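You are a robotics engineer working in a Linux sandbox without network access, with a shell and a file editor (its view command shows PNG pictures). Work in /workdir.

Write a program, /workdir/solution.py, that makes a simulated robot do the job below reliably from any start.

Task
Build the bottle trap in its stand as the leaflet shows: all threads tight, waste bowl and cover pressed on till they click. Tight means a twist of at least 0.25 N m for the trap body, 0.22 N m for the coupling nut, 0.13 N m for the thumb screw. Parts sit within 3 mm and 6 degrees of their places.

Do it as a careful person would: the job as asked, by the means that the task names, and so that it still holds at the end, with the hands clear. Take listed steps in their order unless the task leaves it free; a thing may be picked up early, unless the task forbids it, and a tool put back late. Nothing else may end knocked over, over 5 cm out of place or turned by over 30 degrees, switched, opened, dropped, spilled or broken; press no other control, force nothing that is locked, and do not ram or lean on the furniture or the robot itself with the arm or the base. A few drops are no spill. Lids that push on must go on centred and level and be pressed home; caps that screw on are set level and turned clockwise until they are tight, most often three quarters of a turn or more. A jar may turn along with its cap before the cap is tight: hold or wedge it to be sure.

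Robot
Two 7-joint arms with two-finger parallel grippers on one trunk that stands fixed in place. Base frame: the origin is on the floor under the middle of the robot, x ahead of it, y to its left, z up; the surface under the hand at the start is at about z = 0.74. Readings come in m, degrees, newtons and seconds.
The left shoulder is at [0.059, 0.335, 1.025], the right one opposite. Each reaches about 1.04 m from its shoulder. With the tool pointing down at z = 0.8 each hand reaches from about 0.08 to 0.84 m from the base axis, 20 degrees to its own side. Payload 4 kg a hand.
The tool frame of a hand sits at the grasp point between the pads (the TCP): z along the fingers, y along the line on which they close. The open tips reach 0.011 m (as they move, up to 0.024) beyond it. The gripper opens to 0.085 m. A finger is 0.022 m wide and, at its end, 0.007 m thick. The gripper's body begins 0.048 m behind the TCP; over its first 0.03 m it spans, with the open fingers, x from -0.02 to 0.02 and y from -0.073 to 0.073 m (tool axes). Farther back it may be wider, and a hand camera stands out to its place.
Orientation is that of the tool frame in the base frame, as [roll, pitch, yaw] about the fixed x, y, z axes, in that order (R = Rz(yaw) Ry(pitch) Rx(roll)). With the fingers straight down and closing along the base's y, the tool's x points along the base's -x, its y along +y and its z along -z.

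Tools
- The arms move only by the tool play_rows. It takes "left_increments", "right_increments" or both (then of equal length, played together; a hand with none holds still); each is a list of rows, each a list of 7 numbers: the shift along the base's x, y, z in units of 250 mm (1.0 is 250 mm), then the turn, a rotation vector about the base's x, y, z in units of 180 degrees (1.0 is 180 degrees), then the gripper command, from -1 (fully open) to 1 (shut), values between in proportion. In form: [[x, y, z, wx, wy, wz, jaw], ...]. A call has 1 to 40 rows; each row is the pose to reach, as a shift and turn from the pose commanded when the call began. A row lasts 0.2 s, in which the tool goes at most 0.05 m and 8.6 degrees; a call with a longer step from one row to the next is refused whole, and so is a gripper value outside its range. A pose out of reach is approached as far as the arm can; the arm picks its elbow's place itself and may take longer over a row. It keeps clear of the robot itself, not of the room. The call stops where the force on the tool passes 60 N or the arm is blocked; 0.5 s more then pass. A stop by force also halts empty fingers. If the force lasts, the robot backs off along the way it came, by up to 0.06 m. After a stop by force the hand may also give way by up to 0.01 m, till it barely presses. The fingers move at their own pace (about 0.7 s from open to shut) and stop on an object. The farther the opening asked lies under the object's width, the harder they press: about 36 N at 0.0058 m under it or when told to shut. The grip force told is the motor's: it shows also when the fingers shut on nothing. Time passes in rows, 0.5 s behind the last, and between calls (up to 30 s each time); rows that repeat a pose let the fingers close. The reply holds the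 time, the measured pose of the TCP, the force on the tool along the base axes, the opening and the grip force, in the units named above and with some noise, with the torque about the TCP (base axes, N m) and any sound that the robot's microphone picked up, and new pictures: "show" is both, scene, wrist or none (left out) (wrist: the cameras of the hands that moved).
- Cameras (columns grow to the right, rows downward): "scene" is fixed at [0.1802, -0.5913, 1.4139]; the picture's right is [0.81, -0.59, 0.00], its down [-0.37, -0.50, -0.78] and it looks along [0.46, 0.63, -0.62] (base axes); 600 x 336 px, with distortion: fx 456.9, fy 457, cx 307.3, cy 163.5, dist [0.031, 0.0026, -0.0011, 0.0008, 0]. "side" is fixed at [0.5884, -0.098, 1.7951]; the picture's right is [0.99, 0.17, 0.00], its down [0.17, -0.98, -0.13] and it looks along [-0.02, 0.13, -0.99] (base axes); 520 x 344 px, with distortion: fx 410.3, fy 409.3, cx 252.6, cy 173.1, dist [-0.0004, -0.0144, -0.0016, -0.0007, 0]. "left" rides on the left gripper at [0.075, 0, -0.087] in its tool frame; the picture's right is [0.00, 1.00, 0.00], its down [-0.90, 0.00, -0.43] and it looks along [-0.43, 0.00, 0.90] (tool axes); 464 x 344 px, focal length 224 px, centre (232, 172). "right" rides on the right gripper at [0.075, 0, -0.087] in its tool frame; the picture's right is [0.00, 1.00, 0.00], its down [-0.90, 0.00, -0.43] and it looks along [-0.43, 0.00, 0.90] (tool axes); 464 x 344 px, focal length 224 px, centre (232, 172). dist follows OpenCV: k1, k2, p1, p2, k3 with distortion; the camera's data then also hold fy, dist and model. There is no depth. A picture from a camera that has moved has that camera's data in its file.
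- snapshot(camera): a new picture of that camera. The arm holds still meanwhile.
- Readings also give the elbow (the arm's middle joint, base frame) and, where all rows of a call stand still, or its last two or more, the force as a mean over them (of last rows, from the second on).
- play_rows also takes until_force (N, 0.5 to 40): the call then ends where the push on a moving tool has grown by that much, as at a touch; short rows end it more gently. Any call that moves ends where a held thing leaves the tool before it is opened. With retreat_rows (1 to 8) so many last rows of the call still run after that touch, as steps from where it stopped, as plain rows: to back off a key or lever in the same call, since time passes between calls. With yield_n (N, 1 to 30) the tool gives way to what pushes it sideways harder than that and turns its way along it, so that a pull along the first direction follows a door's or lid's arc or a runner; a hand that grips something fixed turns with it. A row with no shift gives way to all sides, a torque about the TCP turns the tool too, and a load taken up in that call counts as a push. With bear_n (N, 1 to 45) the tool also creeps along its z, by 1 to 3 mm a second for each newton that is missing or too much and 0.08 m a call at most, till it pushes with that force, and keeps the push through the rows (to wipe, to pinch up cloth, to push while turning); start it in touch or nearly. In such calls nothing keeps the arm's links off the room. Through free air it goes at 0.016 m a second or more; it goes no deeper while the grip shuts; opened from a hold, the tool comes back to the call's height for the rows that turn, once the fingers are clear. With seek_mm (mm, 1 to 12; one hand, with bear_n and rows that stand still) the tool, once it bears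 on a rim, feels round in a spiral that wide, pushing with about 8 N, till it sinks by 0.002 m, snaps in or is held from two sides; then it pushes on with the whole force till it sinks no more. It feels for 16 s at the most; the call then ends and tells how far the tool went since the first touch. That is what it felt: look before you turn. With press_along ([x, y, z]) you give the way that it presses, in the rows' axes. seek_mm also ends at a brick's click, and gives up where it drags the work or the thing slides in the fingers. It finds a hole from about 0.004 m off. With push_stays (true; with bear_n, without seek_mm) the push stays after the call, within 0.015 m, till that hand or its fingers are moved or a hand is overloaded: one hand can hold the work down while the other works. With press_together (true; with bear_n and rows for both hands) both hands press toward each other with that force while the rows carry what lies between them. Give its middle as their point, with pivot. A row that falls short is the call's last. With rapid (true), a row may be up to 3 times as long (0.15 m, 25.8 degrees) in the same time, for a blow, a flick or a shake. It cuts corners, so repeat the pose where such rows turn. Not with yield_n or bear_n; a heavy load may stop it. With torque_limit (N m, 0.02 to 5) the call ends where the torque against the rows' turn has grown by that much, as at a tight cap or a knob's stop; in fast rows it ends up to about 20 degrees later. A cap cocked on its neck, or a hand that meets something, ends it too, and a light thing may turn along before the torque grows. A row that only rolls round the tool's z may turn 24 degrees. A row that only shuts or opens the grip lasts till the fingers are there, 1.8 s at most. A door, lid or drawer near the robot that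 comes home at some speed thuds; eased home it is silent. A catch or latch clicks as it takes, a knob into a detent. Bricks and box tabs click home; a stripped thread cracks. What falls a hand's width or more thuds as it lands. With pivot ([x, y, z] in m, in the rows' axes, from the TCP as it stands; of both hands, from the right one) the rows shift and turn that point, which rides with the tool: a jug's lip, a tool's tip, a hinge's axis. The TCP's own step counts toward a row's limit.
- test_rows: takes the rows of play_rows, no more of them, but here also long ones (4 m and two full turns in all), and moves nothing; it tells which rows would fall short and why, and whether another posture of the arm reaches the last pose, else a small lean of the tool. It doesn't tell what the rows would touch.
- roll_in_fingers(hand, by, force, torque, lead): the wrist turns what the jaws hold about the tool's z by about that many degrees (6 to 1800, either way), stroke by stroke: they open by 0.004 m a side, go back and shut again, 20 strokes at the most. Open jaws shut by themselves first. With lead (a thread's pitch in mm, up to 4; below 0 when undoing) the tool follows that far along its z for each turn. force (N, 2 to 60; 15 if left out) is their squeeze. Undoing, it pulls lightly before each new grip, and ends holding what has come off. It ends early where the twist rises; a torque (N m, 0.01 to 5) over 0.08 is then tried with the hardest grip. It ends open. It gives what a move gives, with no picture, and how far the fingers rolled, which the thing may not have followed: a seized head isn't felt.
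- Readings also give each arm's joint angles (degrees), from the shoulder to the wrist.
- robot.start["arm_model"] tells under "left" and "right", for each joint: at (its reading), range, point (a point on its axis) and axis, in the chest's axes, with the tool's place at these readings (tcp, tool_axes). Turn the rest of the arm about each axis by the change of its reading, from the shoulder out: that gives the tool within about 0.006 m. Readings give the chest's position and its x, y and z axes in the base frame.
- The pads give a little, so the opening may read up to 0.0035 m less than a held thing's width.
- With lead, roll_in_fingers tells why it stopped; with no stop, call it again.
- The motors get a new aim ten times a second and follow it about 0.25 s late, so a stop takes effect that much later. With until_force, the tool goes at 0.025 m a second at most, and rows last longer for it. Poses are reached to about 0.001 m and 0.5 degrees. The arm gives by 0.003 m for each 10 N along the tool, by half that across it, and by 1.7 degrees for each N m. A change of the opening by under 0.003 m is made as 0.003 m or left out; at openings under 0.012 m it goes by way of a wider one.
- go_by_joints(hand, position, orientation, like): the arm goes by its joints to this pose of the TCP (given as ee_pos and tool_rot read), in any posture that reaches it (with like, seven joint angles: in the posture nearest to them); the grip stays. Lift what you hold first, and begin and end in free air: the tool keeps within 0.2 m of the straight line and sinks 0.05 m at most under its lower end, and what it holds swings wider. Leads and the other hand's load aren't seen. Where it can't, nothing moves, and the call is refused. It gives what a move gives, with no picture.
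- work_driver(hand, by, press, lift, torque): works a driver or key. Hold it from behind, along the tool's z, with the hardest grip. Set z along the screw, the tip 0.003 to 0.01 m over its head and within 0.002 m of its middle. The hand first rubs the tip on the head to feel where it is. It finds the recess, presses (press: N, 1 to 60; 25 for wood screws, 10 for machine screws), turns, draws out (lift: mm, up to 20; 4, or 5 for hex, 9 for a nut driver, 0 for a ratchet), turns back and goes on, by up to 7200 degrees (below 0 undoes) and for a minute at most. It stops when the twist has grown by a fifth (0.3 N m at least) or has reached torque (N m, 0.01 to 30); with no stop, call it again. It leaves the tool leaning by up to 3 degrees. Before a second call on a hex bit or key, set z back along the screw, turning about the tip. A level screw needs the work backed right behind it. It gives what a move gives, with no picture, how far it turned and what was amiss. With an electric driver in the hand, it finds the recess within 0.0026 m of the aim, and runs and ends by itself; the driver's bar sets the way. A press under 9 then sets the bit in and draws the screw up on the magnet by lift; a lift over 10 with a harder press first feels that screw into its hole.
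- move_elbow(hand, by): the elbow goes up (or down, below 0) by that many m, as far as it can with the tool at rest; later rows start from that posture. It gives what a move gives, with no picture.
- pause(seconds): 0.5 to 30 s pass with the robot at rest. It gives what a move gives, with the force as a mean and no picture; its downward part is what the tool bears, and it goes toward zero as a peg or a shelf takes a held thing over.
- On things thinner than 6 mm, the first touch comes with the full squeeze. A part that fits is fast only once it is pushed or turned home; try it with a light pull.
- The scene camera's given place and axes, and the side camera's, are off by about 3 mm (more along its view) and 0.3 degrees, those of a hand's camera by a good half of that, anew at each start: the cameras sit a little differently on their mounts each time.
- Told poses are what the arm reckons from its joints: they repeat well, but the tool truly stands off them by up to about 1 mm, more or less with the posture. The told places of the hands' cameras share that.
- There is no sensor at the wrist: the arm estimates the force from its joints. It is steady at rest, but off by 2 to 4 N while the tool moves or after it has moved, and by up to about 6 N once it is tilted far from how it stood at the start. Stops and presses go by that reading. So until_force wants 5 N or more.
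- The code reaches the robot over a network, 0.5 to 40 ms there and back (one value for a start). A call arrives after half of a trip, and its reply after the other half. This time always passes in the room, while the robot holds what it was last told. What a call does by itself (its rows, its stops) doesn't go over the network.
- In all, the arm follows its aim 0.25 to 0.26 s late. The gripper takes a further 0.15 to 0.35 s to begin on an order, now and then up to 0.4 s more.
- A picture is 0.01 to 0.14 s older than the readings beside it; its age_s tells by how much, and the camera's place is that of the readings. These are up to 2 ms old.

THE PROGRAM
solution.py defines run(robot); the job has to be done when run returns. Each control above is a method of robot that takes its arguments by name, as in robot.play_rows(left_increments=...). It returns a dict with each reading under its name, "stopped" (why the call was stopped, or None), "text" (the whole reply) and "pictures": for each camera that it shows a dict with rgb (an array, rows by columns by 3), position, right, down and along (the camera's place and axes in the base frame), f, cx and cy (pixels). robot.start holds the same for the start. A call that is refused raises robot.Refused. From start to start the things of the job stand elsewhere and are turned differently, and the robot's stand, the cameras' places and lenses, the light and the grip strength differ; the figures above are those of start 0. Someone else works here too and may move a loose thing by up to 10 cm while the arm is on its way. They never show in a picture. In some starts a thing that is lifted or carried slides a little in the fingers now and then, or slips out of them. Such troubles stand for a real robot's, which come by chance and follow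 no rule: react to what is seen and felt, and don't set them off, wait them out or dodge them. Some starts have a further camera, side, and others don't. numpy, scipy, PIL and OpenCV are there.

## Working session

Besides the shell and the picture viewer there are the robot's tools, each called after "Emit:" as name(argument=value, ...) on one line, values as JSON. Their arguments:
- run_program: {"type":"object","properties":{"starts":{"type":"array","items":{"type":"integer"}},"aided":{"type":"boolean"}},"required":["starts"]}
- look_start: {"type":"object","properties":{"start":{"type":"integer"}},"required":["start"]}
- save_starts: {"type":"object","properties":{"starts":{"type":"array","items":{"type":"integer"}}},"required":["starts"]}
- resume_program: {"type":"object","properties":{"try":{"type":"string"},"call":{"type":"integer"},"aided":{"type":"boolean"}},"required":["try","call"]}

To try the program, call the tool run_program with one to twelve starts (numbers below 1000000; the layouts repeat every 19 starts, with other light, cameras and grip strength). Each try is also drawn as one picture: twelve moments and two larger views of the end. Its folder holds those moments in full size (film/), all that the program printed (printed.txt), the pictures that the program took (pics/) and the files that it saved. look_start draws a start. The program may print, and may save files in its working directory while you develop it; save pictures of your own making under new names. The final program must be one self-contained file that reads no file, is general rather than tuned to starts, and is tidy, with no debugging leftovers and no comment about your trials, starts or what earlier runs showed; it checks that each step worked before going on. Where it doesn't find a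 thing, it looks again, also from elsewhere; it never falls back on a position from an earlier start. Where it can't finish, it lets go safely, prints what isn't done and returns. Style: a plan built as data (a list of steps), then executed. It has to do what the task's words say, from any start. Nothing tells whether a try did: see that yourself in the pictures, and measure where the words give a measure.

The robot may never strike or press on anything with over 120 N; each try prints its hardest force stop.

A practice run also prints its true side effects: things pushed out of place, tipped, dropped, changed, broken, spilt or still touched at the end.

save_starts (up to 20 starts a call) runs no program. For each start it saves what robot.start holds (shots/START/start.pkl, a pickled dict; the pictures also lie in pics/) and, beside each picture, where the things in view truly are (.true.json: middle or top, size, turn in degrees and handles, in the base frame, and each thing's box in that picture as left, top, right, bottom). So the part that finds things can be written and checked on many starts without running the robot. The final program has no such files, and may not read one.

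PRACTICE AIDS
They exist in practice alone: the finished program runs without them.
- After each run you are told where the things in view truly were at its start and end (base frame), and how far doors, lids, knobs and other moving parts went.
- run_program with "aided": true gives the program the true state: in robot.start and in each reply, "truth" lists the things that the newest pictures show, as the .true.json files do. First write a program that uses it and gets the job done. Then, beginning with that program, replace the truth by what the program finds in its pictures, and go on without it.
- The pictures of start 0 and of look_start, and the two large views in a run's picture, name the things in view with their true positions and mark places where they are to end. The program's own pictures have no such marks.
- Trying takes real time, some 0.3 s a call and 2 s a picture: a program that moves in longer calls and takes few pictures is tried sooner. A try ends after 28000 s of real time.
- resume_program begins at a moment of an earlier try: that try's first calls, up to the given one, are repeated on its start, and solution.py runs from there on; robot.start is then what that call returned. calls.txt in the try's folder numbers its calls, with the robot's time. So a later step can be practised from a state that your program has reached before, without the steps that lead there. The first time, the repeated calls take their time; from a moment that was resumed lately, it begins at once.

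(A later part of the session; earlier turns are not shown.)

```bash
cd /workdir; cat > tab.py <<'E'
import json,glob,numpy as np,pickle
T={}
for s in range(19):
    d={}
    for f in glob.glob(f'shots/{s}/pics/*.true.json'):
        for t in json.load(open(f))['things']:
            d[t['name']]=t
    T[s]=d
allnames=set(n for d in T.values() for n in d)
for s in range(19):
    st=pickle.load(open(f'shots/{s}/start.pkl','rb'))
    b=T[s].get('trap parts board',{})
    c=T[s].get('trap stand',{})
    print(s,b.get('centre'),b.get('yaw'),c.get('centre'),c.get('yaw'),st['left_ee_pos'],st['right_ee_pos'],list(st['pictures']))
for n in sorted(allnames):
    print(n)
    for s in range(19):
        if n not in T[s]: print('  ',s,'--');continue
        t=T[s][n];b=T[s].get('trap parts board')
        if b is None: continue
        a=np.radians(b['yaw']+90);R=np.array([[np.cos(a),np.sin(a)],[-np.sin(a),np.cos(a)]])
        rel=R@(np.array(t['centre'][:2])-b['centre'][:2])
        print('  ',s,np.round(rel*1000).astype(int),'y',round(t['yaw']),'t',t['tilt'],np.round((np.array(t['foot_top_z'])-b['foot_top_z'][0]-0.016)*1000).astype(int),end=' |')
        if s%4==3: print()
    print()
E
python3 tab.py
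```

```text
0 [0.596, 0.051, 0.759] -90.0 [0.636, 0.051, 0.773] -90.0 [0.502, 0.2084, 1.0545] [0.4378, -0.1426, 1.1023] ['scene', 'right', 'left', 'side']
1 [0.546, 0.001, 0.759] -90.0 [0.586, 0.001, 0.773] -90.0 [0.4283, 0.1675, 1.0973] [0.5247, -0.1405, 1.0025] ['scene', 'right', 'left', 'side']
2 [0.546, 0.051, 0.759] -90.0 [0.586, 0.051, 0.773] -90.0 [0.4658, 0.2798, 1.0294] [0.5354, -0.0915, 1.0109] ['scene', 'right', 'left', 'side']
3 [0.596, -0.049, 0.759] -90.0 [0.636, -0.049, 0.773] -90.0 [0.4302, 0.1617, 1.0541] [0.5175, -0.1633, 1.0004] ['scene', 'right', 'left', 'side']
4 [0.596, -0.049, 0.759] -90.0 [0.636, -0.049, 0.773] -90.0 [0.5064, 0.1962, 1.0417] [0.4937, -0.2276, 1.0308] ['scene', 'right', 'left', 'side']
5 [0.596, -0.049, 0.759] -90.0 None None [0.5089, 0.192, 1.0191] [0.4691, -0.2748, 1.0056] ['scene', 'right', 'left', 'side']
6 [0.546, 0.051, 0.759] -90.0 [0.586, 0.051, 0.773] -90.0 [0.511, 0.348, 1.0254] [0.533, -0.1049, 1.0018] ['scene', 'right', 'left', 'side']
7 [0.546, 0.001, 0.759] -90.0 [0.586, 0.001, 0.773] -90.0 [0.4621, 0.2862, 1.0965] [0.5195, -0.1595, 1.0147] ['scene', 'right', 'left', 'side']
8 [0.646, -0.099, 0.759] -90.0 [0.686, -0.099, 0.773] -90.0 [0.442, 0.1256, 1.0661] [0.4948, -0.2254, 1.0373] ['scene', 'right', 'left', 'side']
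9 [0.546, 0.001, 0.759] -90.0 [0.586, 0.001, 0.773] -90.0 [0.4955, 0.2238, 1.0581] [0.5291, -0.1226, 1.02] ['scene', 'right', 'left', 'side']
10 [0.596, 0.051, 0.759] -90.0 [0.636, 0.051, 0.773] -90.0 [0.4738, 0.2657, 1.0195] [0.4279, -0.1691, 1.0917] ['scene', 'right', 'left', 'side']
11 [0.596, -0.049, 0.759] -90.0 [0.636, -0.049, 0.773] -90.0 [0.4814, 0.2522, 1.055] [0.4311, -0.1593, 1.0642] ['scene', 'right', 'left', 'side']
12 [0.546, 0.001, 0.759] -90.0 [0.586, 0.001, 0.773] -90.0 [0.4695, 0.2731, 1.0179] [0.5212, -0.1557, 1.0067] ['scene', 'right', 'left', 'side']
13 [0.546, 0.001, 0.759] -90.0 [0.586, 0.001, 0.773] -90.0 [0.4066, 0.2129, 1.0962] [0.5077, -0.1942, 1.0207] ['scene', 'right', 'left', 'side']
14 [0.546, 0.001, 0.759] -90.0 [0.586, 0.001, 0.773] -90.0 [0.4797, 0.2553, 1.0367] [0.5153, -0.1723, 1.0187] ['scene', 'right', 'left', 'side']
15 [0.546, -0.049, 0.759] -90.0 [0.586, -0.049, 0.773] -90.0 [0.5162, 0.1703, 1.0259] [0.4222, -0.182, 1.1011] ['scene', 'right', 'left', 'side']
16 [0.546, 0.051, 0.759] -90.0 [0.586, 0.051, 0.773] -90.0 [0.4695, 0.2721, 1.0827] [0.4514, -0.089, 1.09] ['scene', 'right', 'left', 'side']
17 [0.546, -0.049, 0.759] -90.0 [0.586, -0.049, 0.773] -90.0 [0.4127, 0.2025, 1.105] [0.5117, -0.183, 1.0427] ['scene', 'right', 'left', 'side']
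18 [0.546, -0.049, 0.759] -90.0 [0.586, -0.049, 0.773] -90.0 [0.4248, 0.1761, 1.0651] [0.4307, -0.1612, 1.0691] ['scene', 'right', 'left', 'side']
coupling nut
   0 [-20 270] y 169 t 0 [ 0 29] |   1 [ 95 338] y 60 t 0 [ 0 29] |   2 [ -3 340] y -122 t 0 [ 0 29] |   3 [ 90 348] y -109 t 0 [ 0 29] |
   4 [ -1 349] y -111 t 0 [ 0 29] |   5 [-73 129] y 165 t 0 [ 0 29] |   6 [ -1 290] y -105 t 0 [ 0 29] |   7 [ -2 334] y 14 t 0 [ 0 29] |
   8 [  5 305] y -90 t 0 [ 0 29] |   9 [  5 305] y -90 t 0 [ 0 29] |   10 [-19 333] y 5 t 0 [ 0 29] |   11 [ -9 298] y -57 t 0 [ 0 29] |
   12 [ 31 350] y 151 t 0 [ 0 29] |   13 [-87   9] y -56 t 0 [ 0 29] |   14 [ 11 346] y 91 t 0 [ 0 29] |   15 [  5 305] y -90 t 0 [ 0 29] |
   16 [ 25 349] y -3 t 0 [ 0 29] |   17 [ 17 138] y -140 t 0 [ 0 29] |   18 [ 65 348] y -55 t 0 [ 0 29] |
cup seal
   0 [ 95 130] y -90 t 0 [ 7 12] |   1 [ 95 130] y -90 t 0 [ 7 12] |   2 [ 95 130] y -90 t 0 [ 7 12] |   3 [ 95 130] y -90 t 0 [ 7 12] |
   4 [ 95 130] y -90 t 0 [ 7 12] |   5 [ 95 130] y -90 t 0 [ 7 12] |   6 [ 95 130] y -90 t 0 [ 7 12] |   7 [ 95 130] y -90 t 0 [ 7 12] |
   8 [ 95 130] y -90 t 0 [ 7 12] |   9 [ 95 130] y -90 t 0 [ 7 12] |   10 [ 95 130] y -90 t 0 [ 7 12] |   11 [ 95 130] y -90 t 0 [ 7 12] |
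   12 [ 95 130] y -90 t 0 [ 7 12] |   13 [ 95 130] y -90 t 0 [ 7 12] |   14 [ 95 130] y -90 t 0 [ 7 12] |   15 [ 95 130] y -90 t 0 [ 7 12] |
   16 [ 95 130] y -90 t 0 [ 7 12] |   17 [ 95 130] y -90 t 0 [ 7 12] |   18 [ 95 130] y -90 t 0 [ 7 12] |
dip pipe
   0 [-83  35] y -21 t 0 [  0 127] |   1 [  1 254] y 146 t 0 [  0 127] |   2 [ 77 216] y -53 t 0 [  0 127] |   3 [  5 220] y -90 t 0 [  0 127] |
   4 [  5 220] y -90 t 0 [  0 127] |   5 [ 29 252] y -100 t 0 [  0 127] |   6 [  5 220] y -90 t 0 [  0 127] |   7 [  5 220] y -90 t 0 [  0 127] |
   8 [-25 239] y -90 t 0 [  0 127] |   9 [ 84 333] y 134 t 0 [  0 127] |   10 [  5 220] y -90 t 0 [  0 127] |   11 [123 308] y -106 t 0 [  0 127] |
   12 [  0 274] y 95 t 0 [  0 127] |   13 [ -7 260] y -54 t 0 [  0 127] |   14 [ 73 226] y 167 t 0 [  0 127] |   15 [-92  12] y 178 t 0 [  0 127] |
   16 [ 86 345] y 87 t 0 [  0 127] |   17 [  5 220] y -90 t 0 [  0 127] |   18 [-18 242] y -95 t 0 [  0 127] |
fibre washer
   0 [  95 -130] y -90 t 0 [ 7 11] |   1 [  95 -130] y -90 t 0 [ 7 11] |   2 [  95 -130] y -90 t 0 [ 7 11] |   3 [  95 -130] y -90 t 0 [ 7 11] |
   4 [  95 -130] y -90 t 0 [ 7 11] |   5 [  95 -130] y -90 t 0 [ 7 11] |   6 [  95 -130] y -90 t 0 [ 7 11] |   7 [  95 -130] y -90 t 0 [ 7 11] |
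   8 [  95 -130] y -90 t 0 [ 7 11] |   9 [  95 -130] y -90 t 0 [ 7 11] |   10 [  95 -130] y -90 t 0 [ 7 11] |   11 [  95 -130] y -90 t 0 [ 7 11] |
   12 [  95 -130] y -90 t 0 [ 7 11] |   13 [  95 -130] y -90 t 0 [ 7 11] |   14 [  95 -130] y -90 t 0 [ 7 11] |   15 [  95 -130] y -90 t 0 [ 7 11] |
   16 [  95 -130] y -90 t 0 [ 7 11] |   17 [  95 -130] y -90 t 0 [ 7 11] |   18 [  95 -130] y -90 t 0 [ 7 11] |
fudge box
   0 --
   1 --
   2 --
   3 --
   4 --
   5 [  50 -413] y -3 t 0 [-16   2] |   6 --
   7 --
   8 --
   9 --
   10 --
   11 --
   12 --
   13 --
   14 --
   15 --
   16 --
   17 --
   18 --

hair sieve
   0 [  5 130] y -90 t 0 [ 0 49] |   1 [-55 116] y 179 t 0 [ 0 49] |   2 [  5 130] y -90 t 0 [ 0 49] |   3 [-10 159] y -15 t 0 [ 0 49] |
   4 [  5 130] y -90 t 0 [ 0 49] |   5 [114 333] y -87 t 0 [ 0 49] |   6 [-61 127] y -89 t 0 [ 0 49] |   7 [-86  31] y -22 t 0 [ 0 49] |
   8 [ 20 147] y 123 t 0 [ 0 49] |   9 [-92  33] y -23 t 0 [ 0 49] |   10 [  5 130] y -90 t 0 [ 0 49] |   11 [-83  40] y 91 t 0 [ 0 49] |
   12 [ -2 177] y 141 t 0 [ 0 49] |   13 [ -67 -104] y 95 t 0 [ 0 49] |   14 [  5 130] y -90 t 0 [ 0 49] |   15 [ -1 165] y -60 t 0 [ 0 49] |
   16 [  5 130] y -90 t 0 [ 0 49] |   17 [-92  22] y -120 t 0 [ 0 49] |   18 [ -9 157] y 76 t 0 [ 0 49] |
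pipe washer
   0 [-85 220] y -90 t 0 [ 7 14] |   1 [-85 220] y -90 t 0 [ 7 14] |   2 [-85 220] y -90 t 0 [ 7 14] |   3 [-85 220] y -90 t 0 [ 7 14] |
   4 [-85 220] y -90 t 0 [ 7 14] |   5 [-85 220] y -90 t 0 [ 7 14] |   6 [-85 220] y -90 t 0 [ 7 14] |   7 [-85 220] y -90 t 0 [ 7 14] |
   8 [-85 220] y -90 t 0 [ 7 14] |   9 [-85 220] y -90 t 0 [ 7 14] |   10 [-85 220] y -90 t 0 [ 7 14] |   11 [-85 220] y -90 t 0 [ 7 14] |
   12 [-85 220] y -90 t 0 [ 7 14] |   13 [-85 220] y -90 t 0 [ 7 14] |   14 [-85 220] y -90 t 0 [ 7 14] |   15 [-85 220] y -90 t 0 [ 7 14] |
   16 [-85 220] y -90 t 0 [ 7 14] |   17 [-85 220] y -90 t 0 [ 7 14] |   18 [-85 220] y -90 t 0 [ 7 14] |
slip ring
   0 [-85 305] y -90 t 0 [ 7 12] |   1 [-85 305] y -90 t 0 [ 7 12] |   2 [-85 305] y -90 t 0 [ 7 12] |   3 [-85 305] y -90 t 0 [ 7 12] |
   4 [-85 305] y -90 t 0 [ 7 12] |   5 [-85 305] y -90 t 0 [ 7 12] |   6 [-85 305] y -90 t 0 [ 7 12] |   7 [-85 305] y -90 t 0 [ 7 12] |
   8 [-85 305] y -90 t 0 [ 7 12] |   9 [-85 305] y -90 t 0 [ 7 12] |   10 [-85 305] y -90 t 0 [ 7 12] |   11 [-85 305] y -90 t 0 [ 7 12] |
   12 [-85 305] y -90 t 0 [ 7 12] |   13 [-85 305] y -90 t 0 [ 7 12] |   14 [-85 305] y -90 t 0 [ 7 12] |   15 [-85 305] y -90 t 0 [ 7 12] |
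   16 [-85 305] y -90 t 0 [ 7 12] |   17 [-85 305] y -90 t 0 [ 7 12] |   18 [-85 305] y -90 t 0 [ 7 12] |
thumb screw
   0 [ 109 -318] y -179 t 90 [ 0 18] |   1 [ 116 -207] y 86 t 90 [ 0 18] |   2 [-69 -12] y 21 t 90 [ 0 18] |   3 [ -66 -104] y -88 t 90 [ 0 18] |
   4 [  44 -201] y 5 t 90 [ 0 18] |   5 [ -35 -277] y -47 t 90 [-2 20] |   6 [-63 -72] y 23 t 90 [ 0 18] |   7 [ -54 -204] y -143 t 90 [ 0 18] |
   8 [  58 -218] y 70 t 90 [ 0 18] |   9 [  40 -303] y -118 t 90 [ 0 18] |   10 [  10 -322] y 38 t 90 [ 0 18] |   11 [  41 -186] y 30 t 90 [ 0 18] |
   12 [ -85 -278] y -174 t 90 [ 0 18] |   13 [  86 -283] y -109 t 90 [ 0 18] |   14 [ -55 -286] y -33 t 90 [ 0 18] |   15 [ -29 -243] y 56 t 90 [ 0 18] |
   16 [ -88 -233] y 78 t 90 [ 0 18] |   17 [  54 -304] y -27 t 90 [ 0 18] |   18 [ -90 -151] y 23 t 90 [ 0 18] |
trap body
   0 [ 95 240] y 90 t 0 [ 0 76] |   1 [ 95 240] y 90 t 0 [ 0 76] |   2 [ 91 301] y -2 t 90 [-15  65] |   3 [ 83 238] y -93 t 90 [-15  65] |
   4 [ 97 290] y 77 t 90 [-15  65] |   5 [152 212] y -180 t 90 [-24  62] |   6 [132 281] y -40 t 90 [-20  67] |   7 [ 95 240] y 90 t 0 [ 0 76] |
   8 [ 88 288] y -107 t 90 [-15  65] |   9 [ 95 240] y 90 t 0 [ 0 76] |   10 [119 258] y 63 t 90 [-15  65] |   11 [ 99 236] y 175 t 90 [-15  65] |
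   12 [ 95 240] y 90 t 0 [ 0 76] |   13 [102 244] y -43 t 90 [-15  65] |   14 [136 348] y 21 t 90 [-26  69] |   15 [ 98 257] y 67 t 90 [-15  65] |
   16 [121 258] y 4 t 90 [-20  67] |   17 [147 297] y -43 t 90 [-29  70] |   18 [ 94 241] y -126 t 90 [-15  65] |
trap cup
   0 [-85 130] y -90 t 0 [ 0 58] |   1 [-87 -12] y -23 t 0 [ 0 58] |   2 [-85 130] y -90 t 0 [ 0 58] |   3 [-85 130] y -90 t 0 [ 0 58] |
   4 [-85 130] y -90 t 0 [ 0 58] |   5 [ -86 -117] y 88 t 0 [ 0 58] |   6 [-76  57] y -178 t 0 [ 0 58] |   7 [-85 130] y -90 t 0 [ 0 58] |
   8 [-89   0] y -154 t 0 [ 0 58] |   9 [-85 130] y -90 t 0 [ 0 58] |   10 [-79  76] y -2 t 0 [ 0 58] |   11 [-85 130] y -90 t 0 [ 0 58] |
   12 [-84  18] y -7 t 0 [ 0 58] |   13 [-11 135] y -71 t 0 [ 0 58] |   14 [-92  96] y -19 t 0 [ 0 58] |   15 [-85 130] y -90 t 0 [ 0 58] |
   16 [-85 130] y -90 t 0 [ 0 58] |   17 [-85 130] y -90 t 0 [ 0 58] |   18 [-91 114] y 151 t 0 [ 0 58] |
trap parts board
   0 [0 0] y -90 t 0 [-16  22] |   1 [0 0] y -90 t 0 [-16  22] |   2 [0 0] y -90 t 0 [-16  22] |   3 [0 0] y -90 t 0 [-16  22] |
   4 [0 0] y -90 t 0 [-16  22] |   5 [0 0] y -90 t 0 [-16  22] |   6 [0 0] y -90 t 0 [-16  22] |   7 [0 0] y -90 t 0 [-16  22] |
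   8 [0 0] y -90 t 0 [-16  22] |   9 [0 0] y -90 t 0 [-16  22] |   10 [0 0] y -90 t 0 [-16  22] |   11 [0 0] y -90 t 0 [-16  22] |
   12 [0 0] y -90 t 0 [-16  22] |   13 [0 0] y -90 t 0 [-16  22] |   14 [0 0] y -90 t 0 [-16  22] |   15 [0 0] y -90 t 0 [-16  22] |
   16 [0 0] y -90 t 0 [-16  22] |   17 [0 0] y -90 t 0 [-16  22] |   18 [0 0] y -90 t 0 [-16  22] |
trap stand
   0 [40  0] y -90 t 0 [ 0 34] |   1 [40  0] y -90 t 0 [ 0 34] |   2 [40  0] y -90 t 0 [ 0 34] |   3 [40  0] y -90 t 0 [ 0 34] |
   4 [40  0] y -90 t 0 [ 0 34] |   5 --
   6 [40  0] y -90 t 0 [ 0 34] |   7 [40  0] y -90 t 0 [ 0 34] |
   8 [40  0] y -90 t 0 [ 0 34] |   9 [40  0] y -90 t 0 [ 0 34] |   10 [40  0] y -90 t 0 [ 0 34] |   11 [40  0] y -90 t 0 [ 0 34] |
   12 [40  0] y -90 t 0 [ 0 34] |   13 [40  0] y -90 t 0 [ 0 34] |   14 [40  0] y -90 t 0 [ 0 34] |   15 [40  0] y -90 t 0 [ 0 34] |
   16 [40  0] y -90 t 0 [ 0 34] |   17 [40  0] y -90 t 0 [ 0 34] |   18 [40  0] y -90 t 0 [ 0 34] |
waste bowl
   0 [ -85 -130] y -90 t 0 [ 0 48] |   1 [ -85 -130] y -90 t 0 [ 0 48] |   2 [ -85 -130] y -90 t 0 [ 0 48] |   3 [  89 -294] y 93 t 0 [ 0 48] |
   4 [ 108 -214] y -169 t 0 [ 0 48] |   5 [-89 -37] y -82 t 0 [ 0 48] |   6 [ -85 -130] y -90 t 0 [ 0 48] |   7 [ -85 -130] y -90 t 0 [ 0 48] |
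   8 [ -85 -130] y -90 t 0 [ 0 48] |   9 [-87 -88] y -21 t 0 [ 0 48] |   10 [ -85 -130] y -90 t 0 [ 0 48] |   11 [ 100 -314] y -54 t 0 [ 0 48] |
   12 [   9 -310] y -48 t 0 [ 0 48] |   13 [ -58 -314] y 171 t 0 [ 0 48] |   14 [ -85 -130] y -90 t 0 [ 0 48] |   15 [-88 -89] y -27 t 0 [ 0 48] |
   16 [ -64 -303] y 30 t 0 [ 0 48] |   17 [   2 -215] y -31 t 0 [ 0 48] |   18 [-94  -8] y 79 t 0 [ 0 48] |
waste cover
   0 [  42 -267] y 0 t 0 [ 0 19] |   1 [  86 -295] y -53 t 0 [ 0 19] |   2 [ 121 -247] y 148 t 0 [ 0 19] |   3 [ -59 -316] y -23 t 0 [ 0 19] |
   4 [-86 -24] y 152 t 0 [ 0 19] |   5 [  92 -258] y -170 t 0 [ 0 19] |   6 [ 106 -257] y -124 t 0 [ 0 19] |   7 [  44 -211] y 71 t 0 [ 0 19] |
   8 [ 132 -273] y -140 t 0 [ 0 19] |   9 [ 106 -280] y 11 t 0 [ 0 19] |   10 [ 127 -306] y 38 t 0 [ 0 19] |   11 [  95 -220] y -90 t 0 [ 0 19] |
   12 [ 130 -280] y -78 t 0 [ 0 19] |   13 [  95 -220] y -90 t 0 [ 0 19] |   14 [  13 -316] y 27 t 0 [ 0 19] |   15 [  78 -268] y -123 t 0 [ 0 19] |
   16 [ 132 -247] y 42 t 0 [ 0 19] |   17 [ 124 -238] y 8 t 0 [ 0 19] |   18 [   4 -278] y 69 t 0 [ 0 19] |
waste gasket
   0 [   5 -130] y -90 t 0 [ 7 12] |   1 [   5 -130] y -90 t 0 [ 7 12] |   2 [   5 -130] y -90 t 0 [ 7 12] |   3 [   5 -130] y -90 t 0 [ 7 12] |
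   4 [   5 -130] y -90 t 0 [ 7 12] |   5 [   5 -130] y -90 t 0 [ 7 12] |   6 [   5 -130] y -90 t 0 [ 7 12] |   7 [   5 -130] y -90 t 0 [ 7 12] |
   8 [   5 -130] y -90 t 0 [ 7 12] |   9 [   5 -130] y -90 t 0 [ 7 12] |   10 [   5 -130] y -90 t 0 [ 7 12] |   11 [   5 -130] y -90 t 0 [ 7 12] |
   12 [   5 -130] y -90 t 0 [ 7 12] |   13 [   5 -130] y -90 t 0 [ 7 12] |   14 [   5 -130] y -90 t 0 [ 7 12] |   15 [   5 -130] y -90 t 0 [ 7 12] |
   16 [   5 -130] y -90 t 0 [ 7 12] |   17 [   5 -130] y -90 t 0 [ 7 12] |   18 [   5 -130] y -90 t 0 [ 7 12] |
waste strainer
   0 [ -43 -270] y 159 t 0 [ 0 19] |   1 [ -59 -257] y -54 t 0 [ 0 19] |   2 [ -90 -279] y 28 t 0 [ 0 19] |   3 [ -70 -216] y -136 t 0 [ 0 19] |
   4 [  84 -315] y 157 t 0 [ 0 19] |   5 [ -85 -220] y -90 t 0 [ 0 19] |   6 [ -93 -313] y 142 t 0 [ 0 19] |   7 [ -68 -286] y -161 t 0 [ 0 19] |
   8 [ -47 -284] y -127 t 0 [ 0 19] |   9 [ -69 -218] y 134 t 0 [ 0 19] |   10 [ -91 -274] y 92 t 0 [ 0 19] |   11 [ -82 -286] y -65 t 0 [ 0 19] |
   12 [ -87 -141] y -69 t 0 [ 0 19] |   13 [ -85 -220] y -90 t 0 [ 0 19] |   14 [ 129 -226] y -99 t 0 [ 0 19] |   15 [ -56 -310] y -153 t 0 [ 0 19] |
   16 [-88 -23] y -60 t 0 [ 0 19] |   17 [ -85 -220] y -90 t 0 [ 0 19] |   18 [ -85 -220] y -90 t 0 [ 0 19] |
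```

```bash
cd /workdir; cat > geo.py <<'E'
import numpy as np, json, cv2, pickle
def loadpic(path):
    d=json.load(open(path.replace('.png','.json')))
    d={k:(np.array(v) if isinstance(v,list) else v) for k,v in d.items()}
    d['rgb']=cv2.imread(path)[:,:,::-1].copy()
    return d
def ray(p,u,v):
    x=(u-p['cx'])/p['f'];y=(v-p['cy'])/p.get('fy',p['f'])
    if 'dist' in p:
        q=cv2.undistortPoints(np.array([[[x,y]]],float),np.eye(3),np.array(p['dist'],float))[0,0];x,y=q
    d=p['along']+x*p['right']+y*p['down']
    return d/np.linalg.norm(d)
def hit(p,u,v,z):
    d=ray(p,u,v);return p['position']+d*(z-p['position'][2])/d[2]
def proj(p,X):
    X=np.asarray(X,float)-p['position']
    z=X@p['along'];x=X@p['right']/z;y=X@p['down']/z
    if 'dist' in p:
        k1,k2,p1,p2,k3=p['dist'];r2=x*x+y*y;g=1+k1*r2+k2*r2*r2+k3*r2**3
        x,y=x*g+2*p1*x*y+p2*(r2+2*x*x),y*g+p1*(r2+2*y*y)+2*p2*x*y
    return np.stack([p['cx']+p['f']*x,p['cy']+p.get('fy',p['f'])*y],-1)
def tri(obs):
    A=np.zeros((3,3));b=np.zeros(3)
    for p,u,v in obs:
        d=ray(p,u,v);M=np.eye(3)-np.outer(d,d);A+=M;b+=M@p['position']
    return np.linalg.solve(A,b)
E
python3 -c "
from geo import *
p=loadpic('shots/0/pics/000_scene.png');q=loadpic('shots/0/pics/000_side.png')
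print(hit(p,464,238,.74),hit(p,333,138,.74))
print(tri([(p,388,25),(q,453,135)]),tri([(p,553,100),(q,430,343)]))
"
```

```text
[ 0.79093673 -0.27455757  0.74      ] [0.79587589 0.14314034 0.74      ]
[0.95103015 0.14746302 0.99790912] [ 0.96197524 -0.26186319  0.98378838]
```

View /workdir/v/s0_side.png

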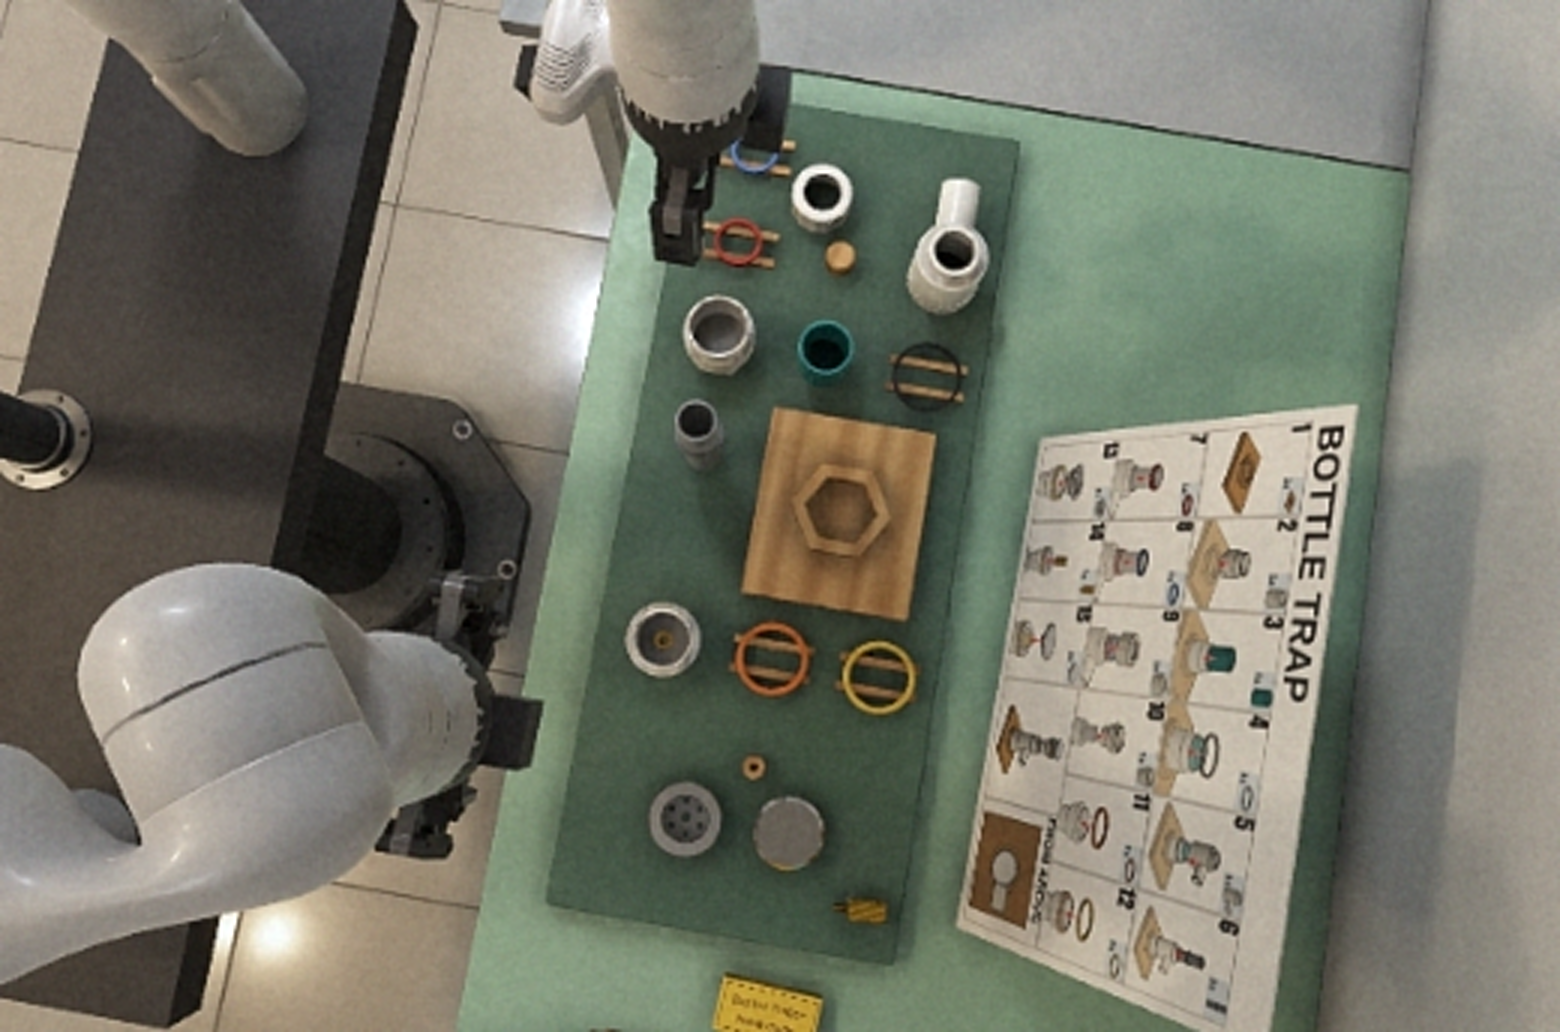

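View /workdir/v/s0_left.png

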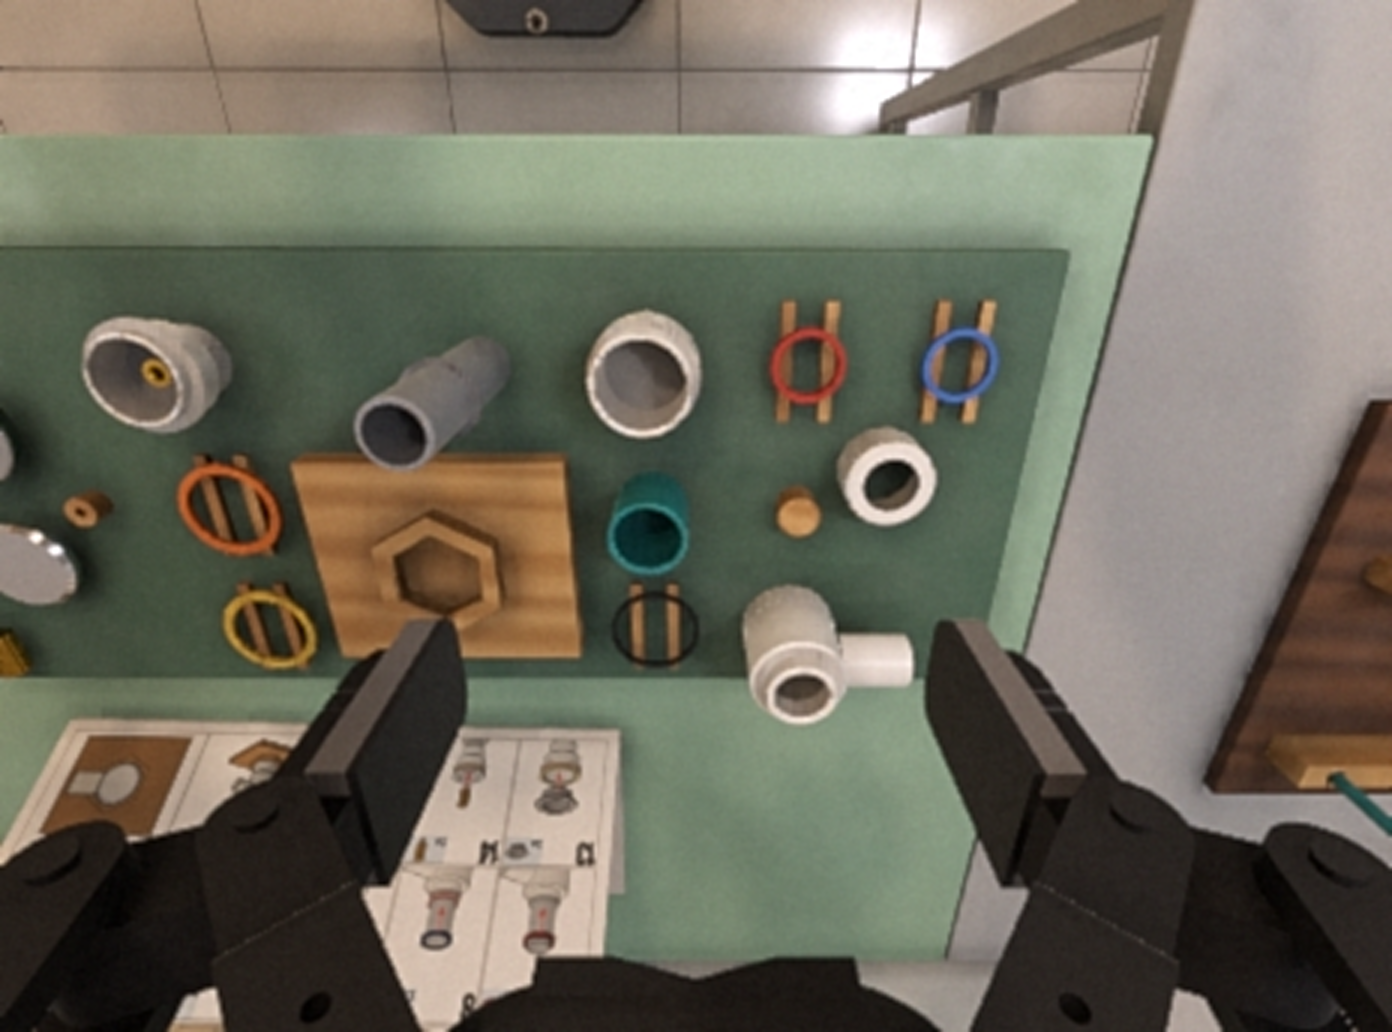

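```bash
cd /workdir; cat > devlib.py <<'E'
import numpy as np, cv2
from scipy.spatial.transform import Rotation as Rot
DOWN=np.diag([-1.,1.,-1.])
def rz(a): return Rot.from_euler('z',a,degrees=True).as_matrix()
def ry(a): return Rot.from_euler('y',a,degrees=True).as_matrix()
def rx(a): return Rot.from_euler('x',a,degrees=True).as_matrix()
CAM=np.array([0.075,0,-0.087])
class Arm:
    def __init__(s,robot,side):
        s.r=robot;s.side=side;s.jaw=-1.;s.take(robot.start)
    def take(s,o):
        s.o=o;k=s.side
        s.p=np.array(o[k+'_ee_pos']);s.R=Rot.from_euler('xyz',o[k+'_tool_rot'],degrees=True).as_matrix()
        s.F=np.array(o[k+'_force']);s.T=np.array(o[k+'_ft_torque']);s.w=o[k+'_width'];s.g=o[k+'_grasp_force'];s.q=np.array(o[k+'_joint angles'])
        return o
    def play(s,rows,**kw):
        return s.take(s.r.play_rows(**{s.side+'_increments':[list(map(float,r)) for r in rows]},**kw))
    def go(s,p=None,R=None,jaw=None,step=0.045,rstep=8.,hold=0,**kw):
        p=s.p if p is None else np.array(p,float);R=s.R if R is None else R
        if jaw is not None: s.jaw=jaw
        while True:
            d=p-s.p;w=Rot.from_matrix(R@s.R.T).as_rotvec(degrees=True)
            n=max(1,int(np.ceil(max(np.linalg.norm(d)/step,np.linalg.norm(w)/rstep))))
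            m=min(n,40-hold)
            rows=[[*(d*i/n/0.25),*(w*i/n/180),s.jaw] for i in range(1,m+1)]
            rows+=[rows[-1]]*hold
            o=s.play(rows,**kw)
            if m==n or o['stopped']: return o
    def grip(s,jaw):
        s.jaw=jaw
        return s.play([[0,0,0,0,0,0,jaw]])
    def snap(s):
        return s.r.snapshot(camera=s.side)['pictures'][s.side]
    def look(s,target,dist,yaw=0,pitch=0):
        R=rz(yaw)@ry(-pitch)@DOWN
        a=R@np.array([-0.43,0,0.903])
        o=s.go(np.array(target)-a*dist-R@CAM,R)
        return s.snap()
    def info(s,tag=''):
        print(tag,s.side,'p',s.p,'rpy',s.o[s.side+'_tool_rot'],'F',s.F,'T',s.T,'w',s.w,'g',s.g,'q',s.q,'stop',s.o['stopped'])
E
cat > mk.sh <<'E'
#!/bin/bash
cat devlib.py "$1" > solution.py
E
chmod +x mk.sh
cat > e1.py <<'E'
def run(robot):
    L=Arm(robot,'left');R=Arm(robot,'right')
    o=L.go([0.45,0.40,1.1]); print(o['text'])
    R.go([0.55,-0.1,1.1]);R.info()
    for (x,z) in [(0.915,0.93),(0.868,0.857),(0.825,0.79)]:
        for y in [0.075,-0.065,-0.2]:
            R.look([x,y,z],0.165,0,32 if z>0.8 else 22);R.info()
    R.go(R.p+[-0.1,0,0.15],DOWN)
    R.look([0.636,0.051,0.78],0.19,0,-25);R.info()
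    R.look([0.553,-0.219,0.77],0.17,0,0);R.info()
    R.look([0.638,-0.216,0.77],0.17,0,25);R.info()
    R.look([0.705,-0.267,0.77],0.17,0,0);R.info()
    R.go(R.p+[0,0,0.1])
    R.look([0.511,-0.079,0.79],0.17,0,0);R.info()
    R.look([0.511,-0.079,0.79],0.17,0,35);R.info()
    R.go(R.p+[0,0,0.1])
    R.go([0.4,-0.3,1.1],DOWN)
    L.look([0.511,0.181,0.80],0.17,0,35);L.info()
    L.look([0.511,0.181,0.81],0.17,0,0);L.info()
    L.look([0.511,0.271,0.78],0.16,0,10);L.info()
    L.look([0.576,0.321,0.78],0.16,0,10);L.info()
    L.go(L.p+[0,0,0.1])
    L.look([0.691,0.291,0.82],0.17,0,25);L.info()
    L.go(L.p+[0,0,0.1])
    L.look([0.601,0.181,0.81],0.17,0,-15);L.info()
    L.go([0.35,0.2,1.0])
    L.look([0.513,0.086,0.83],0.2,0,40);L.info()
    L.go([0.35,0.3,1.1],DOWN)
    print(robot.snapshot(camera='left').keys())
E
./mk.sh e1.py
```

```text
(no output)
```

Emit:
run_program(starts=[0], aided=true)

```text
start 0: the program ran to its end; ended at 65 s after 55 calls; force stops 0; side effects: none; picture: runs/002_start0/film.png
truly, at the start (base frame, m): trap cup middle [0.511, 0.181, 0.785], turned -90.0 degrees; hair sieve middle [0.601, 0.181, 0.78], turned -90.0 degrees; cup seal middle [0.691, 0.181, 0.765], turned -90.0 degrees; dip pipe middle [0.513, 0.086, 0.819], turned -21.0 degrees; pipe washer middle [0.511, 0.271, 0.766], turned -90.0 degrees; slip ring middle [0.511, 0.356, 0.765], turned -90.0 degrees; waste gasket middle [0.601, -0.079, 0.765], turned -90.0 degrees; fibre washer middle [0.691, -0.079, 0.765], turned -90.0 degrees; waste strainer middle [0.553, -0.219, 0.765], turned 159.0 degrees; trap body middle [0.691, 0.291, 0.794], turned 90.0 degrees; coupling nut middle [0.576, 0.321, 0.77], turned 169.0 degrees; waste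 bowl middle [0.511, -0.079, 0.78], turned -90.0 degrees; thumb screw middle [0.705, -0.267, 0.765], turned -179.0 degrees; waste cover middle [0.638, -0.216, 0.765], turned 0.0 degrees; trap stand middle [0.636, 0.051, 0.773], turned -90.0 degrees; trap parts board middle [0.596, 0.051, 0.759], turned -90.0 degrees
truly, at the end (base frame, m): trap cup middle [0.511, 0.181, 0.785], turned -90.0 degrees; hair sieve middle [0.601, 0.181, 0.78], turned -90.0 degrees; cup seal middle [0.691, 0.181, 0.765], turned -90.0 degrees; dip pipe middle [0.513, 0.086, 0.819], turned -21.0 degrees; pipe washer middle [0.511, 0.271, 0.766], turned -90.0 degrees; slip ring middle [0.511, 0.356, 0.765], turned -90.0 degrees; waste gasket middle [0.601, -0.079, 0.765], turned -90.0 degrees; fibre washer middle [0.691, -0.079, 0.765], turned -90.0 degrees; waste strainer middle [0.553, -0.219, 0.765], turned 159.0 degrees; trap body middle [0.691, 0.291, 0.794], turned 90.0 degrees; coupling nut middle [0.576, 0.321, 0.77], turned 169.0 degrees; waste bowl middle [0.511, -0.079, 0.78], turned -90.0 degrees; thumb screw middle [0.705, -0.267, 0.765], turned -179.0 degrees; waste cover middle [0.638, -0.216, 0.765], turned 0.0 degrees; brown mailer left inner wall middle [0.558, -0.433, 0.741], turned to 0.0 degrees (shut 90.0, open 0.0); brown mailer left front ear middle [0.469, -0.511, 0.741], turned to -0.0 degrees (shut 90.0, open 0.0)
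truly, parts that move: brown mailer left inner wall turns from 90 (shut) to 0 (open) degrees: 0 at the start, 0 to 0 on the way, 0 at the end; brown mailer left front ear turns from 90 (shut) to 0 (open) degrees: -0 at the start, -0 to -0 on the way, -0 at the end
6  56.1 155.3] stop None
 right p [ 0.8055 -0.1995  0.8487] rpy [179.8, 22.1, -179.9] F [-1.4  2.  -0.3] T [-0.22  0.04 -0.14] w 0.0852 g 0.0 q [ 11.3  56.7  -0.4  55.7   6.   46.  165.4] stop None
 right p [ 0.6966 -0.1488  0.9707] rpy [-179.8, -5.2, 179.8] F [ 1.7  0.8 -0.7] T [ 0.01  0.29 -0.03] w 0.0852 g 0.1 q [ 15.1  67.9  -2.7   4.5   1.4 112.7 164. ] stop None
 right p [ 0.556  -0.2196  0.8362] rpy [179.8, -0.1, 180.0] F [0.3 2.  0.8] T [-0.09  0.12 -0.02] w 0.0852 g 0.2 q [-1.000e-01  4.170e+01 -2.050e+01  9.000e+01  1.700e+01  5.140e+01
  1.538e+02] stop None
 right p [ 0.6113 -0.2167  0.8317] rpy [-179.8, 24.9, 179.8] F [-0.6  2.1  1.7] T [-0.16  0.17 -0.13] w 0.0852 g 0.0 q [ 13.4  36.3  -2.4 107.   32.8  14.9 134.5] stop None
 right p [ 0.7065 -0.2674  0.8361] rpy [179.9, 0.3, -179.8] F [ 0.   1.3 -0.3] T [-0.11  0.    0.1 ] w 0.0852 g 0.0 q [ -2.1  58.7 -19.9  52.6  17.8  70.9 165.7] stop None
 right p [ 0.5124 -0.0792  0.8569] rpy [-179.9, 0.1, 180.0] F [-0.4 -0.6  0.5] T [ 0.2  -0.09  0.02] w 0.0852 g 0.0 q [ 16.7  40.9 -20.7  86.9  16.6  55.2 137.7] stop None
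 right p [ 0.4742 -0.08    0.8451] rpy [179.4, 34.7, 179.4] F [0.5 1.2 1. ] T [-0.01  0.29 -0.2 ] w 0.0852 g 0.1 q [ 77.1  36.4  43.3 126.   50.   -0.3  84. ] stop None
 left p [0.475  0.1807 0.855 ] rpy [179.9, 35.1, -179.9] F [ 0.2  0.2 -0.2] T [-0.2  -0.03 -0.03] w 0.0852 g 0.1 q [ 10.1  28.6 -28.8 135.2 111.1  33.8  42. ] stop None
 left p [0.5121 0.1808 0.8774] rpy [-179.8, -0.1, 179.7] F [ 1.1 -0.3 -0.8] T [-0.02  0.15  0.05] w 0.0852 g 0.1 q [-11.2  42.6 -49.   93.6  35.6  60.6 131.9] stop None
 left p [0.5074 0.2708 0.837 ] rpy [-179.9, 10.0, -179.9] F [ 0.7  0.  -0.3] T [-0.05  0.09  0.04] w 0.0852 g 0.1 q [-21.5  37.6 -43.7 112.   47.5  38.2 128.5] stop None
 left p [0.572  0.3224 0.8375] rpy [-179.8, 9.8, -179.9] F [ 0.9  0.2 -0.5] T [-0.1   0.22 -0.02] w 0.0852 g 0.0 q [-27.3  44.  -45.1  99.9  45.9  44.6 140.7] stop None
 left p [0.6649 0.2909 0.8813] rpy [179.9, 25.0, -179.9] F [0.8 0.4 0. ] T [-0.07  0.27  0.05] w 0.0852 g 0.1 q [-19.9  41.7 -40.   95.6  54.6  35.2 131.5] stop None
 left p [0.621  0.1814 0.8745] rpy [-179.9, -15.1, 179.7] F [ 2.3 -0.4  0.7] T [0.06 0.18 0.  ] w 0.0852 g 0.0 q [ -0.8  63.7 -45.1  46.1  32.4  94.6 150.3] stop None
 left p [0.4446 0.0864 0.8944] rpy [-179.9, 39.9, -179.4] F [0.7 0.3 0. ] T [-0.17  0.25  0.04] w 0.0852 g 0.1 q [ 30.6  26.3 -28.7 129.1  91.3  43.7  45.2] stop None
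dict_keys(['stopped', 'text', 'taken', 'truth', 'pictures'])
```

```bash
cd /workdir; ls runs/002_start0 runs/002_start0/pics | head -120 | tr '\n' ' '; head -30 runs/002_start0/printed.txt; head -10 runs/002_start0/calls.txt
```

```text
runs/002_start0: calls.txt film film.png pics printed.txt solution.py  runs/002_start0/pics: 000_left.json 000_left.png 000_right.json 000_right.png 000_scene.json 000_scene.png 000_side.json 000_side.png 004_right.json 004_right.png 007_right.json 007_right.png 009_right.json 009_right.png 011_right.json 011_right.png 014_right.json 014_right.png 016_right.json 016_right.png 018_right.json 018_right.png 021_right.json 021_right.png 023_right.json 023_right.png 027_right.json 027_right.png 029_right.json 029_right.png 031_right.json 031_right.png 034_right.json 034_right.png 037_right.json 037_right.png 040_right.json 040_right.png 045_left.json 045_left.png 047_left.json 047_left.png 049_left.json 049_left.png 051_left.json 051_left.png 055_left.json 055_left.png 058_left.json 058_left.png 062_left.json 062_left.png 065_left.json 065_left.png clock: 1.8
left_ee_pos: [0.45, 0.4002, 1.1004]
left_tool_rot: [180.0, 0.0, -180.0]
left_force: [1.0, 0.4, -0.2]
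left_ft_torque: [0.02, -0.01, 0.09]
left_width: 0.0852
left_grasp_force: 0.0
left_joint angles: [-49.3, 18.4, -54.6, 82.4, 14.9, 86.8, 175.4]
left_elbow: [0.1369, 0.432, 1.4261]
right_ee_pos: [0.4378, -0.1423, 1.1023]
right_tool_rot: [180.0, 0.1, 179.9]
right_force: [0.1, 1.2, -1.1]
right_ft_torque: [-0.09, 0.12, 0.03]
right_width: 0.0852
right_grasp_force: 0.1
right_joint angles: [-0.5, 18.8, -38.8, 77.8, 11.6, 87.4, 142.7]
right_elbow: [0.1909, -0.338, 1.4237]
left joints allow a turn about the tool's z of: [40.0, -360.0]
chest position: [0.0001, 0.0001, 1.0248]
chest axes: [[1.0, 0.0001, 0.0], [-0.0001, 1.0, -0.0001], [0.0, 0.0001, 1.0]]
 right p [ 0.5498 -0.0998  1.0998] rpy [-180.0, -0.2, 179.9] F [-0.8  0.8 -1.7] T [-0.02 -0.03  0.01] w 0.0852 g 0.1 q [ 10.4  36.8 -35.2  50.2  20.3  98.1 143. ] stop None
 right p [0.7444 0.0013 1.0317] rpy [179.7, 18.9, 179.8] F [-0.9  0.6  0.4] T [ 0.03  0.02 -0.14] w 0.0852 g 0.0 q [ 29.   65.4 -24.5   2.3  33.3  95.8 152. ] stop None
 right p [ 0.8394 -0.0452  0.9991] rpy [-180.0, 28.6, 179.8] F [-1.7  1.9  0.5] T [-0.11 -0.06 -0.19] w 0.0852 g 0.0 q [ 24.2  69.9   3.8   1.1   7.7  82.7 156.9] stop None
 right p [ 0.8858 -0.2003  0.985 ] rpy [-180.0, 32.0, -179.7] F [-1.   1.8  2. ] T [-0.12  0.12 -0.23] w 0.0852 g 0.1 q [ 11.1  58.7   0.8  30.5   5.6  59.4 168. ] stop None
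 right p [0.8434 0.0355 0.9212] rpy [180.0, 32.2, -179.6] F [-1.  -0.9  0.2] T [ 0.2  -0.05  0.07] w 0.0852 g 0.0 q [ 30.5  76.5   7.8   2.2   8.4  73.3 149.4] stop None
 right p [ 0.8388 -0.0645  0.9126] rpy [179.2, 32.1, 179.4] F [-0.6  2.1  0.4] T [-0.17  0.12 -0.11] w 0.0852 g 0.1 q [ 24.9  59.    5.8  43.1   8.9  48.4 152.3] stop None
 right p [ 0.8388 -0.2014  0.9118] rpy [-179.6, 32.0, -179.9] F [0.6 2.7 1.2] T [-0.19  0.18 -0.3 ] w 0.0852 g 0.1 q [ 12.1  52.4   0.7  57.6   9.7  39.1 162.3] stop None
 right p [0.8084 0.039  0.8562] rpy [179.9, 23.5, 179.8] F [ 0.2  1.  -2.8] T [-0.07 -0.06  0.09] w 0.0852 g 0.0 q [ 30.6  79.3   6.5   3.6   5.4  76.8 149.1] stop None
 right p [ 0.8058 -0.0649  0.849 ] rpy [-179.7, 22.1, -179.6] F [-1.2  3.1 -1. ] T [-0.4  -0.17 -0.15] w 0.0852 g 0.1 q [ 24.1  63.8   4.3  39.9   5.6  56.1 155.3] stop None
 right p [ 0.8055 -0.1995  0.8487] rpy [179.8, 22.1, -179.9] F [-1.4  2.  -0.3] T [-0.22  0.04 -0.14] w 0.0852 g 0.0 q [ 11.3  56.7  -0.4  55.7   6.   46.  165.4] stop None
1 1.8 s play_rows
2 2.9 s play_rows
3 5.0 s play_rows
4 5.0 s snapshot
5 8.8 s play_rows
6 8.9 s snapshot
7 10.9 s play_rows
8 10.9 s snapshot
9 13.7 s play_rows
10 13.7 s snapshot
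```

```bash
cd /workdir; cat > mont.py <<'E'
import sys,cv2,numpy as np,glob,os
def mont(files,out,cols=3,scale=1.4,rot=False,crop=None):
    ims=[]
    for f in files:
        im=cv2.imread(f)
        if crop: im=im[crop[1]:crop[3],crop[0]:crop[2]]
        if rot: im=im[::-1,::-1].copy()
        im=cv2.resize(im,None,fx=scale,fy=scale,interpolation=cv2.INTER_CUBIC)
        cv2.putText(im,os.path.basename(f)[:-4],(3,16),0,0.55,(0,255,255),2)
        ims.append(im)
    h=max(i.shape[0] for i in ims);w=max(i.shape[1] for i in ims)
    ims=[cv2.copyMakeBorder(i,0,h-i.shape[0],0,w-i.shape[1],0) for i in ims]
    while len(ims)%cols: ims.append(np.zeros_like(ims[0]))
    cv2.imwrite(out,np.vstack([np.hstack(ims[i:i+cols]) for i in range(0,len(ims),cols)]))
E
python3 -c "
from mont import *
d='runs/002_start0/pics/'
mont([d+f'{i:03d}_right.png' for i in [14,16,18,21,23,9]],'v/a.png',2,2.0,True,(0,0,464,260))
mont([d+f'{i:03d}_right.png' for i in [4,7,11]],'v/b.png',2,2.0,True,(0,0,464,260))
"
```

```text
(no output)
```

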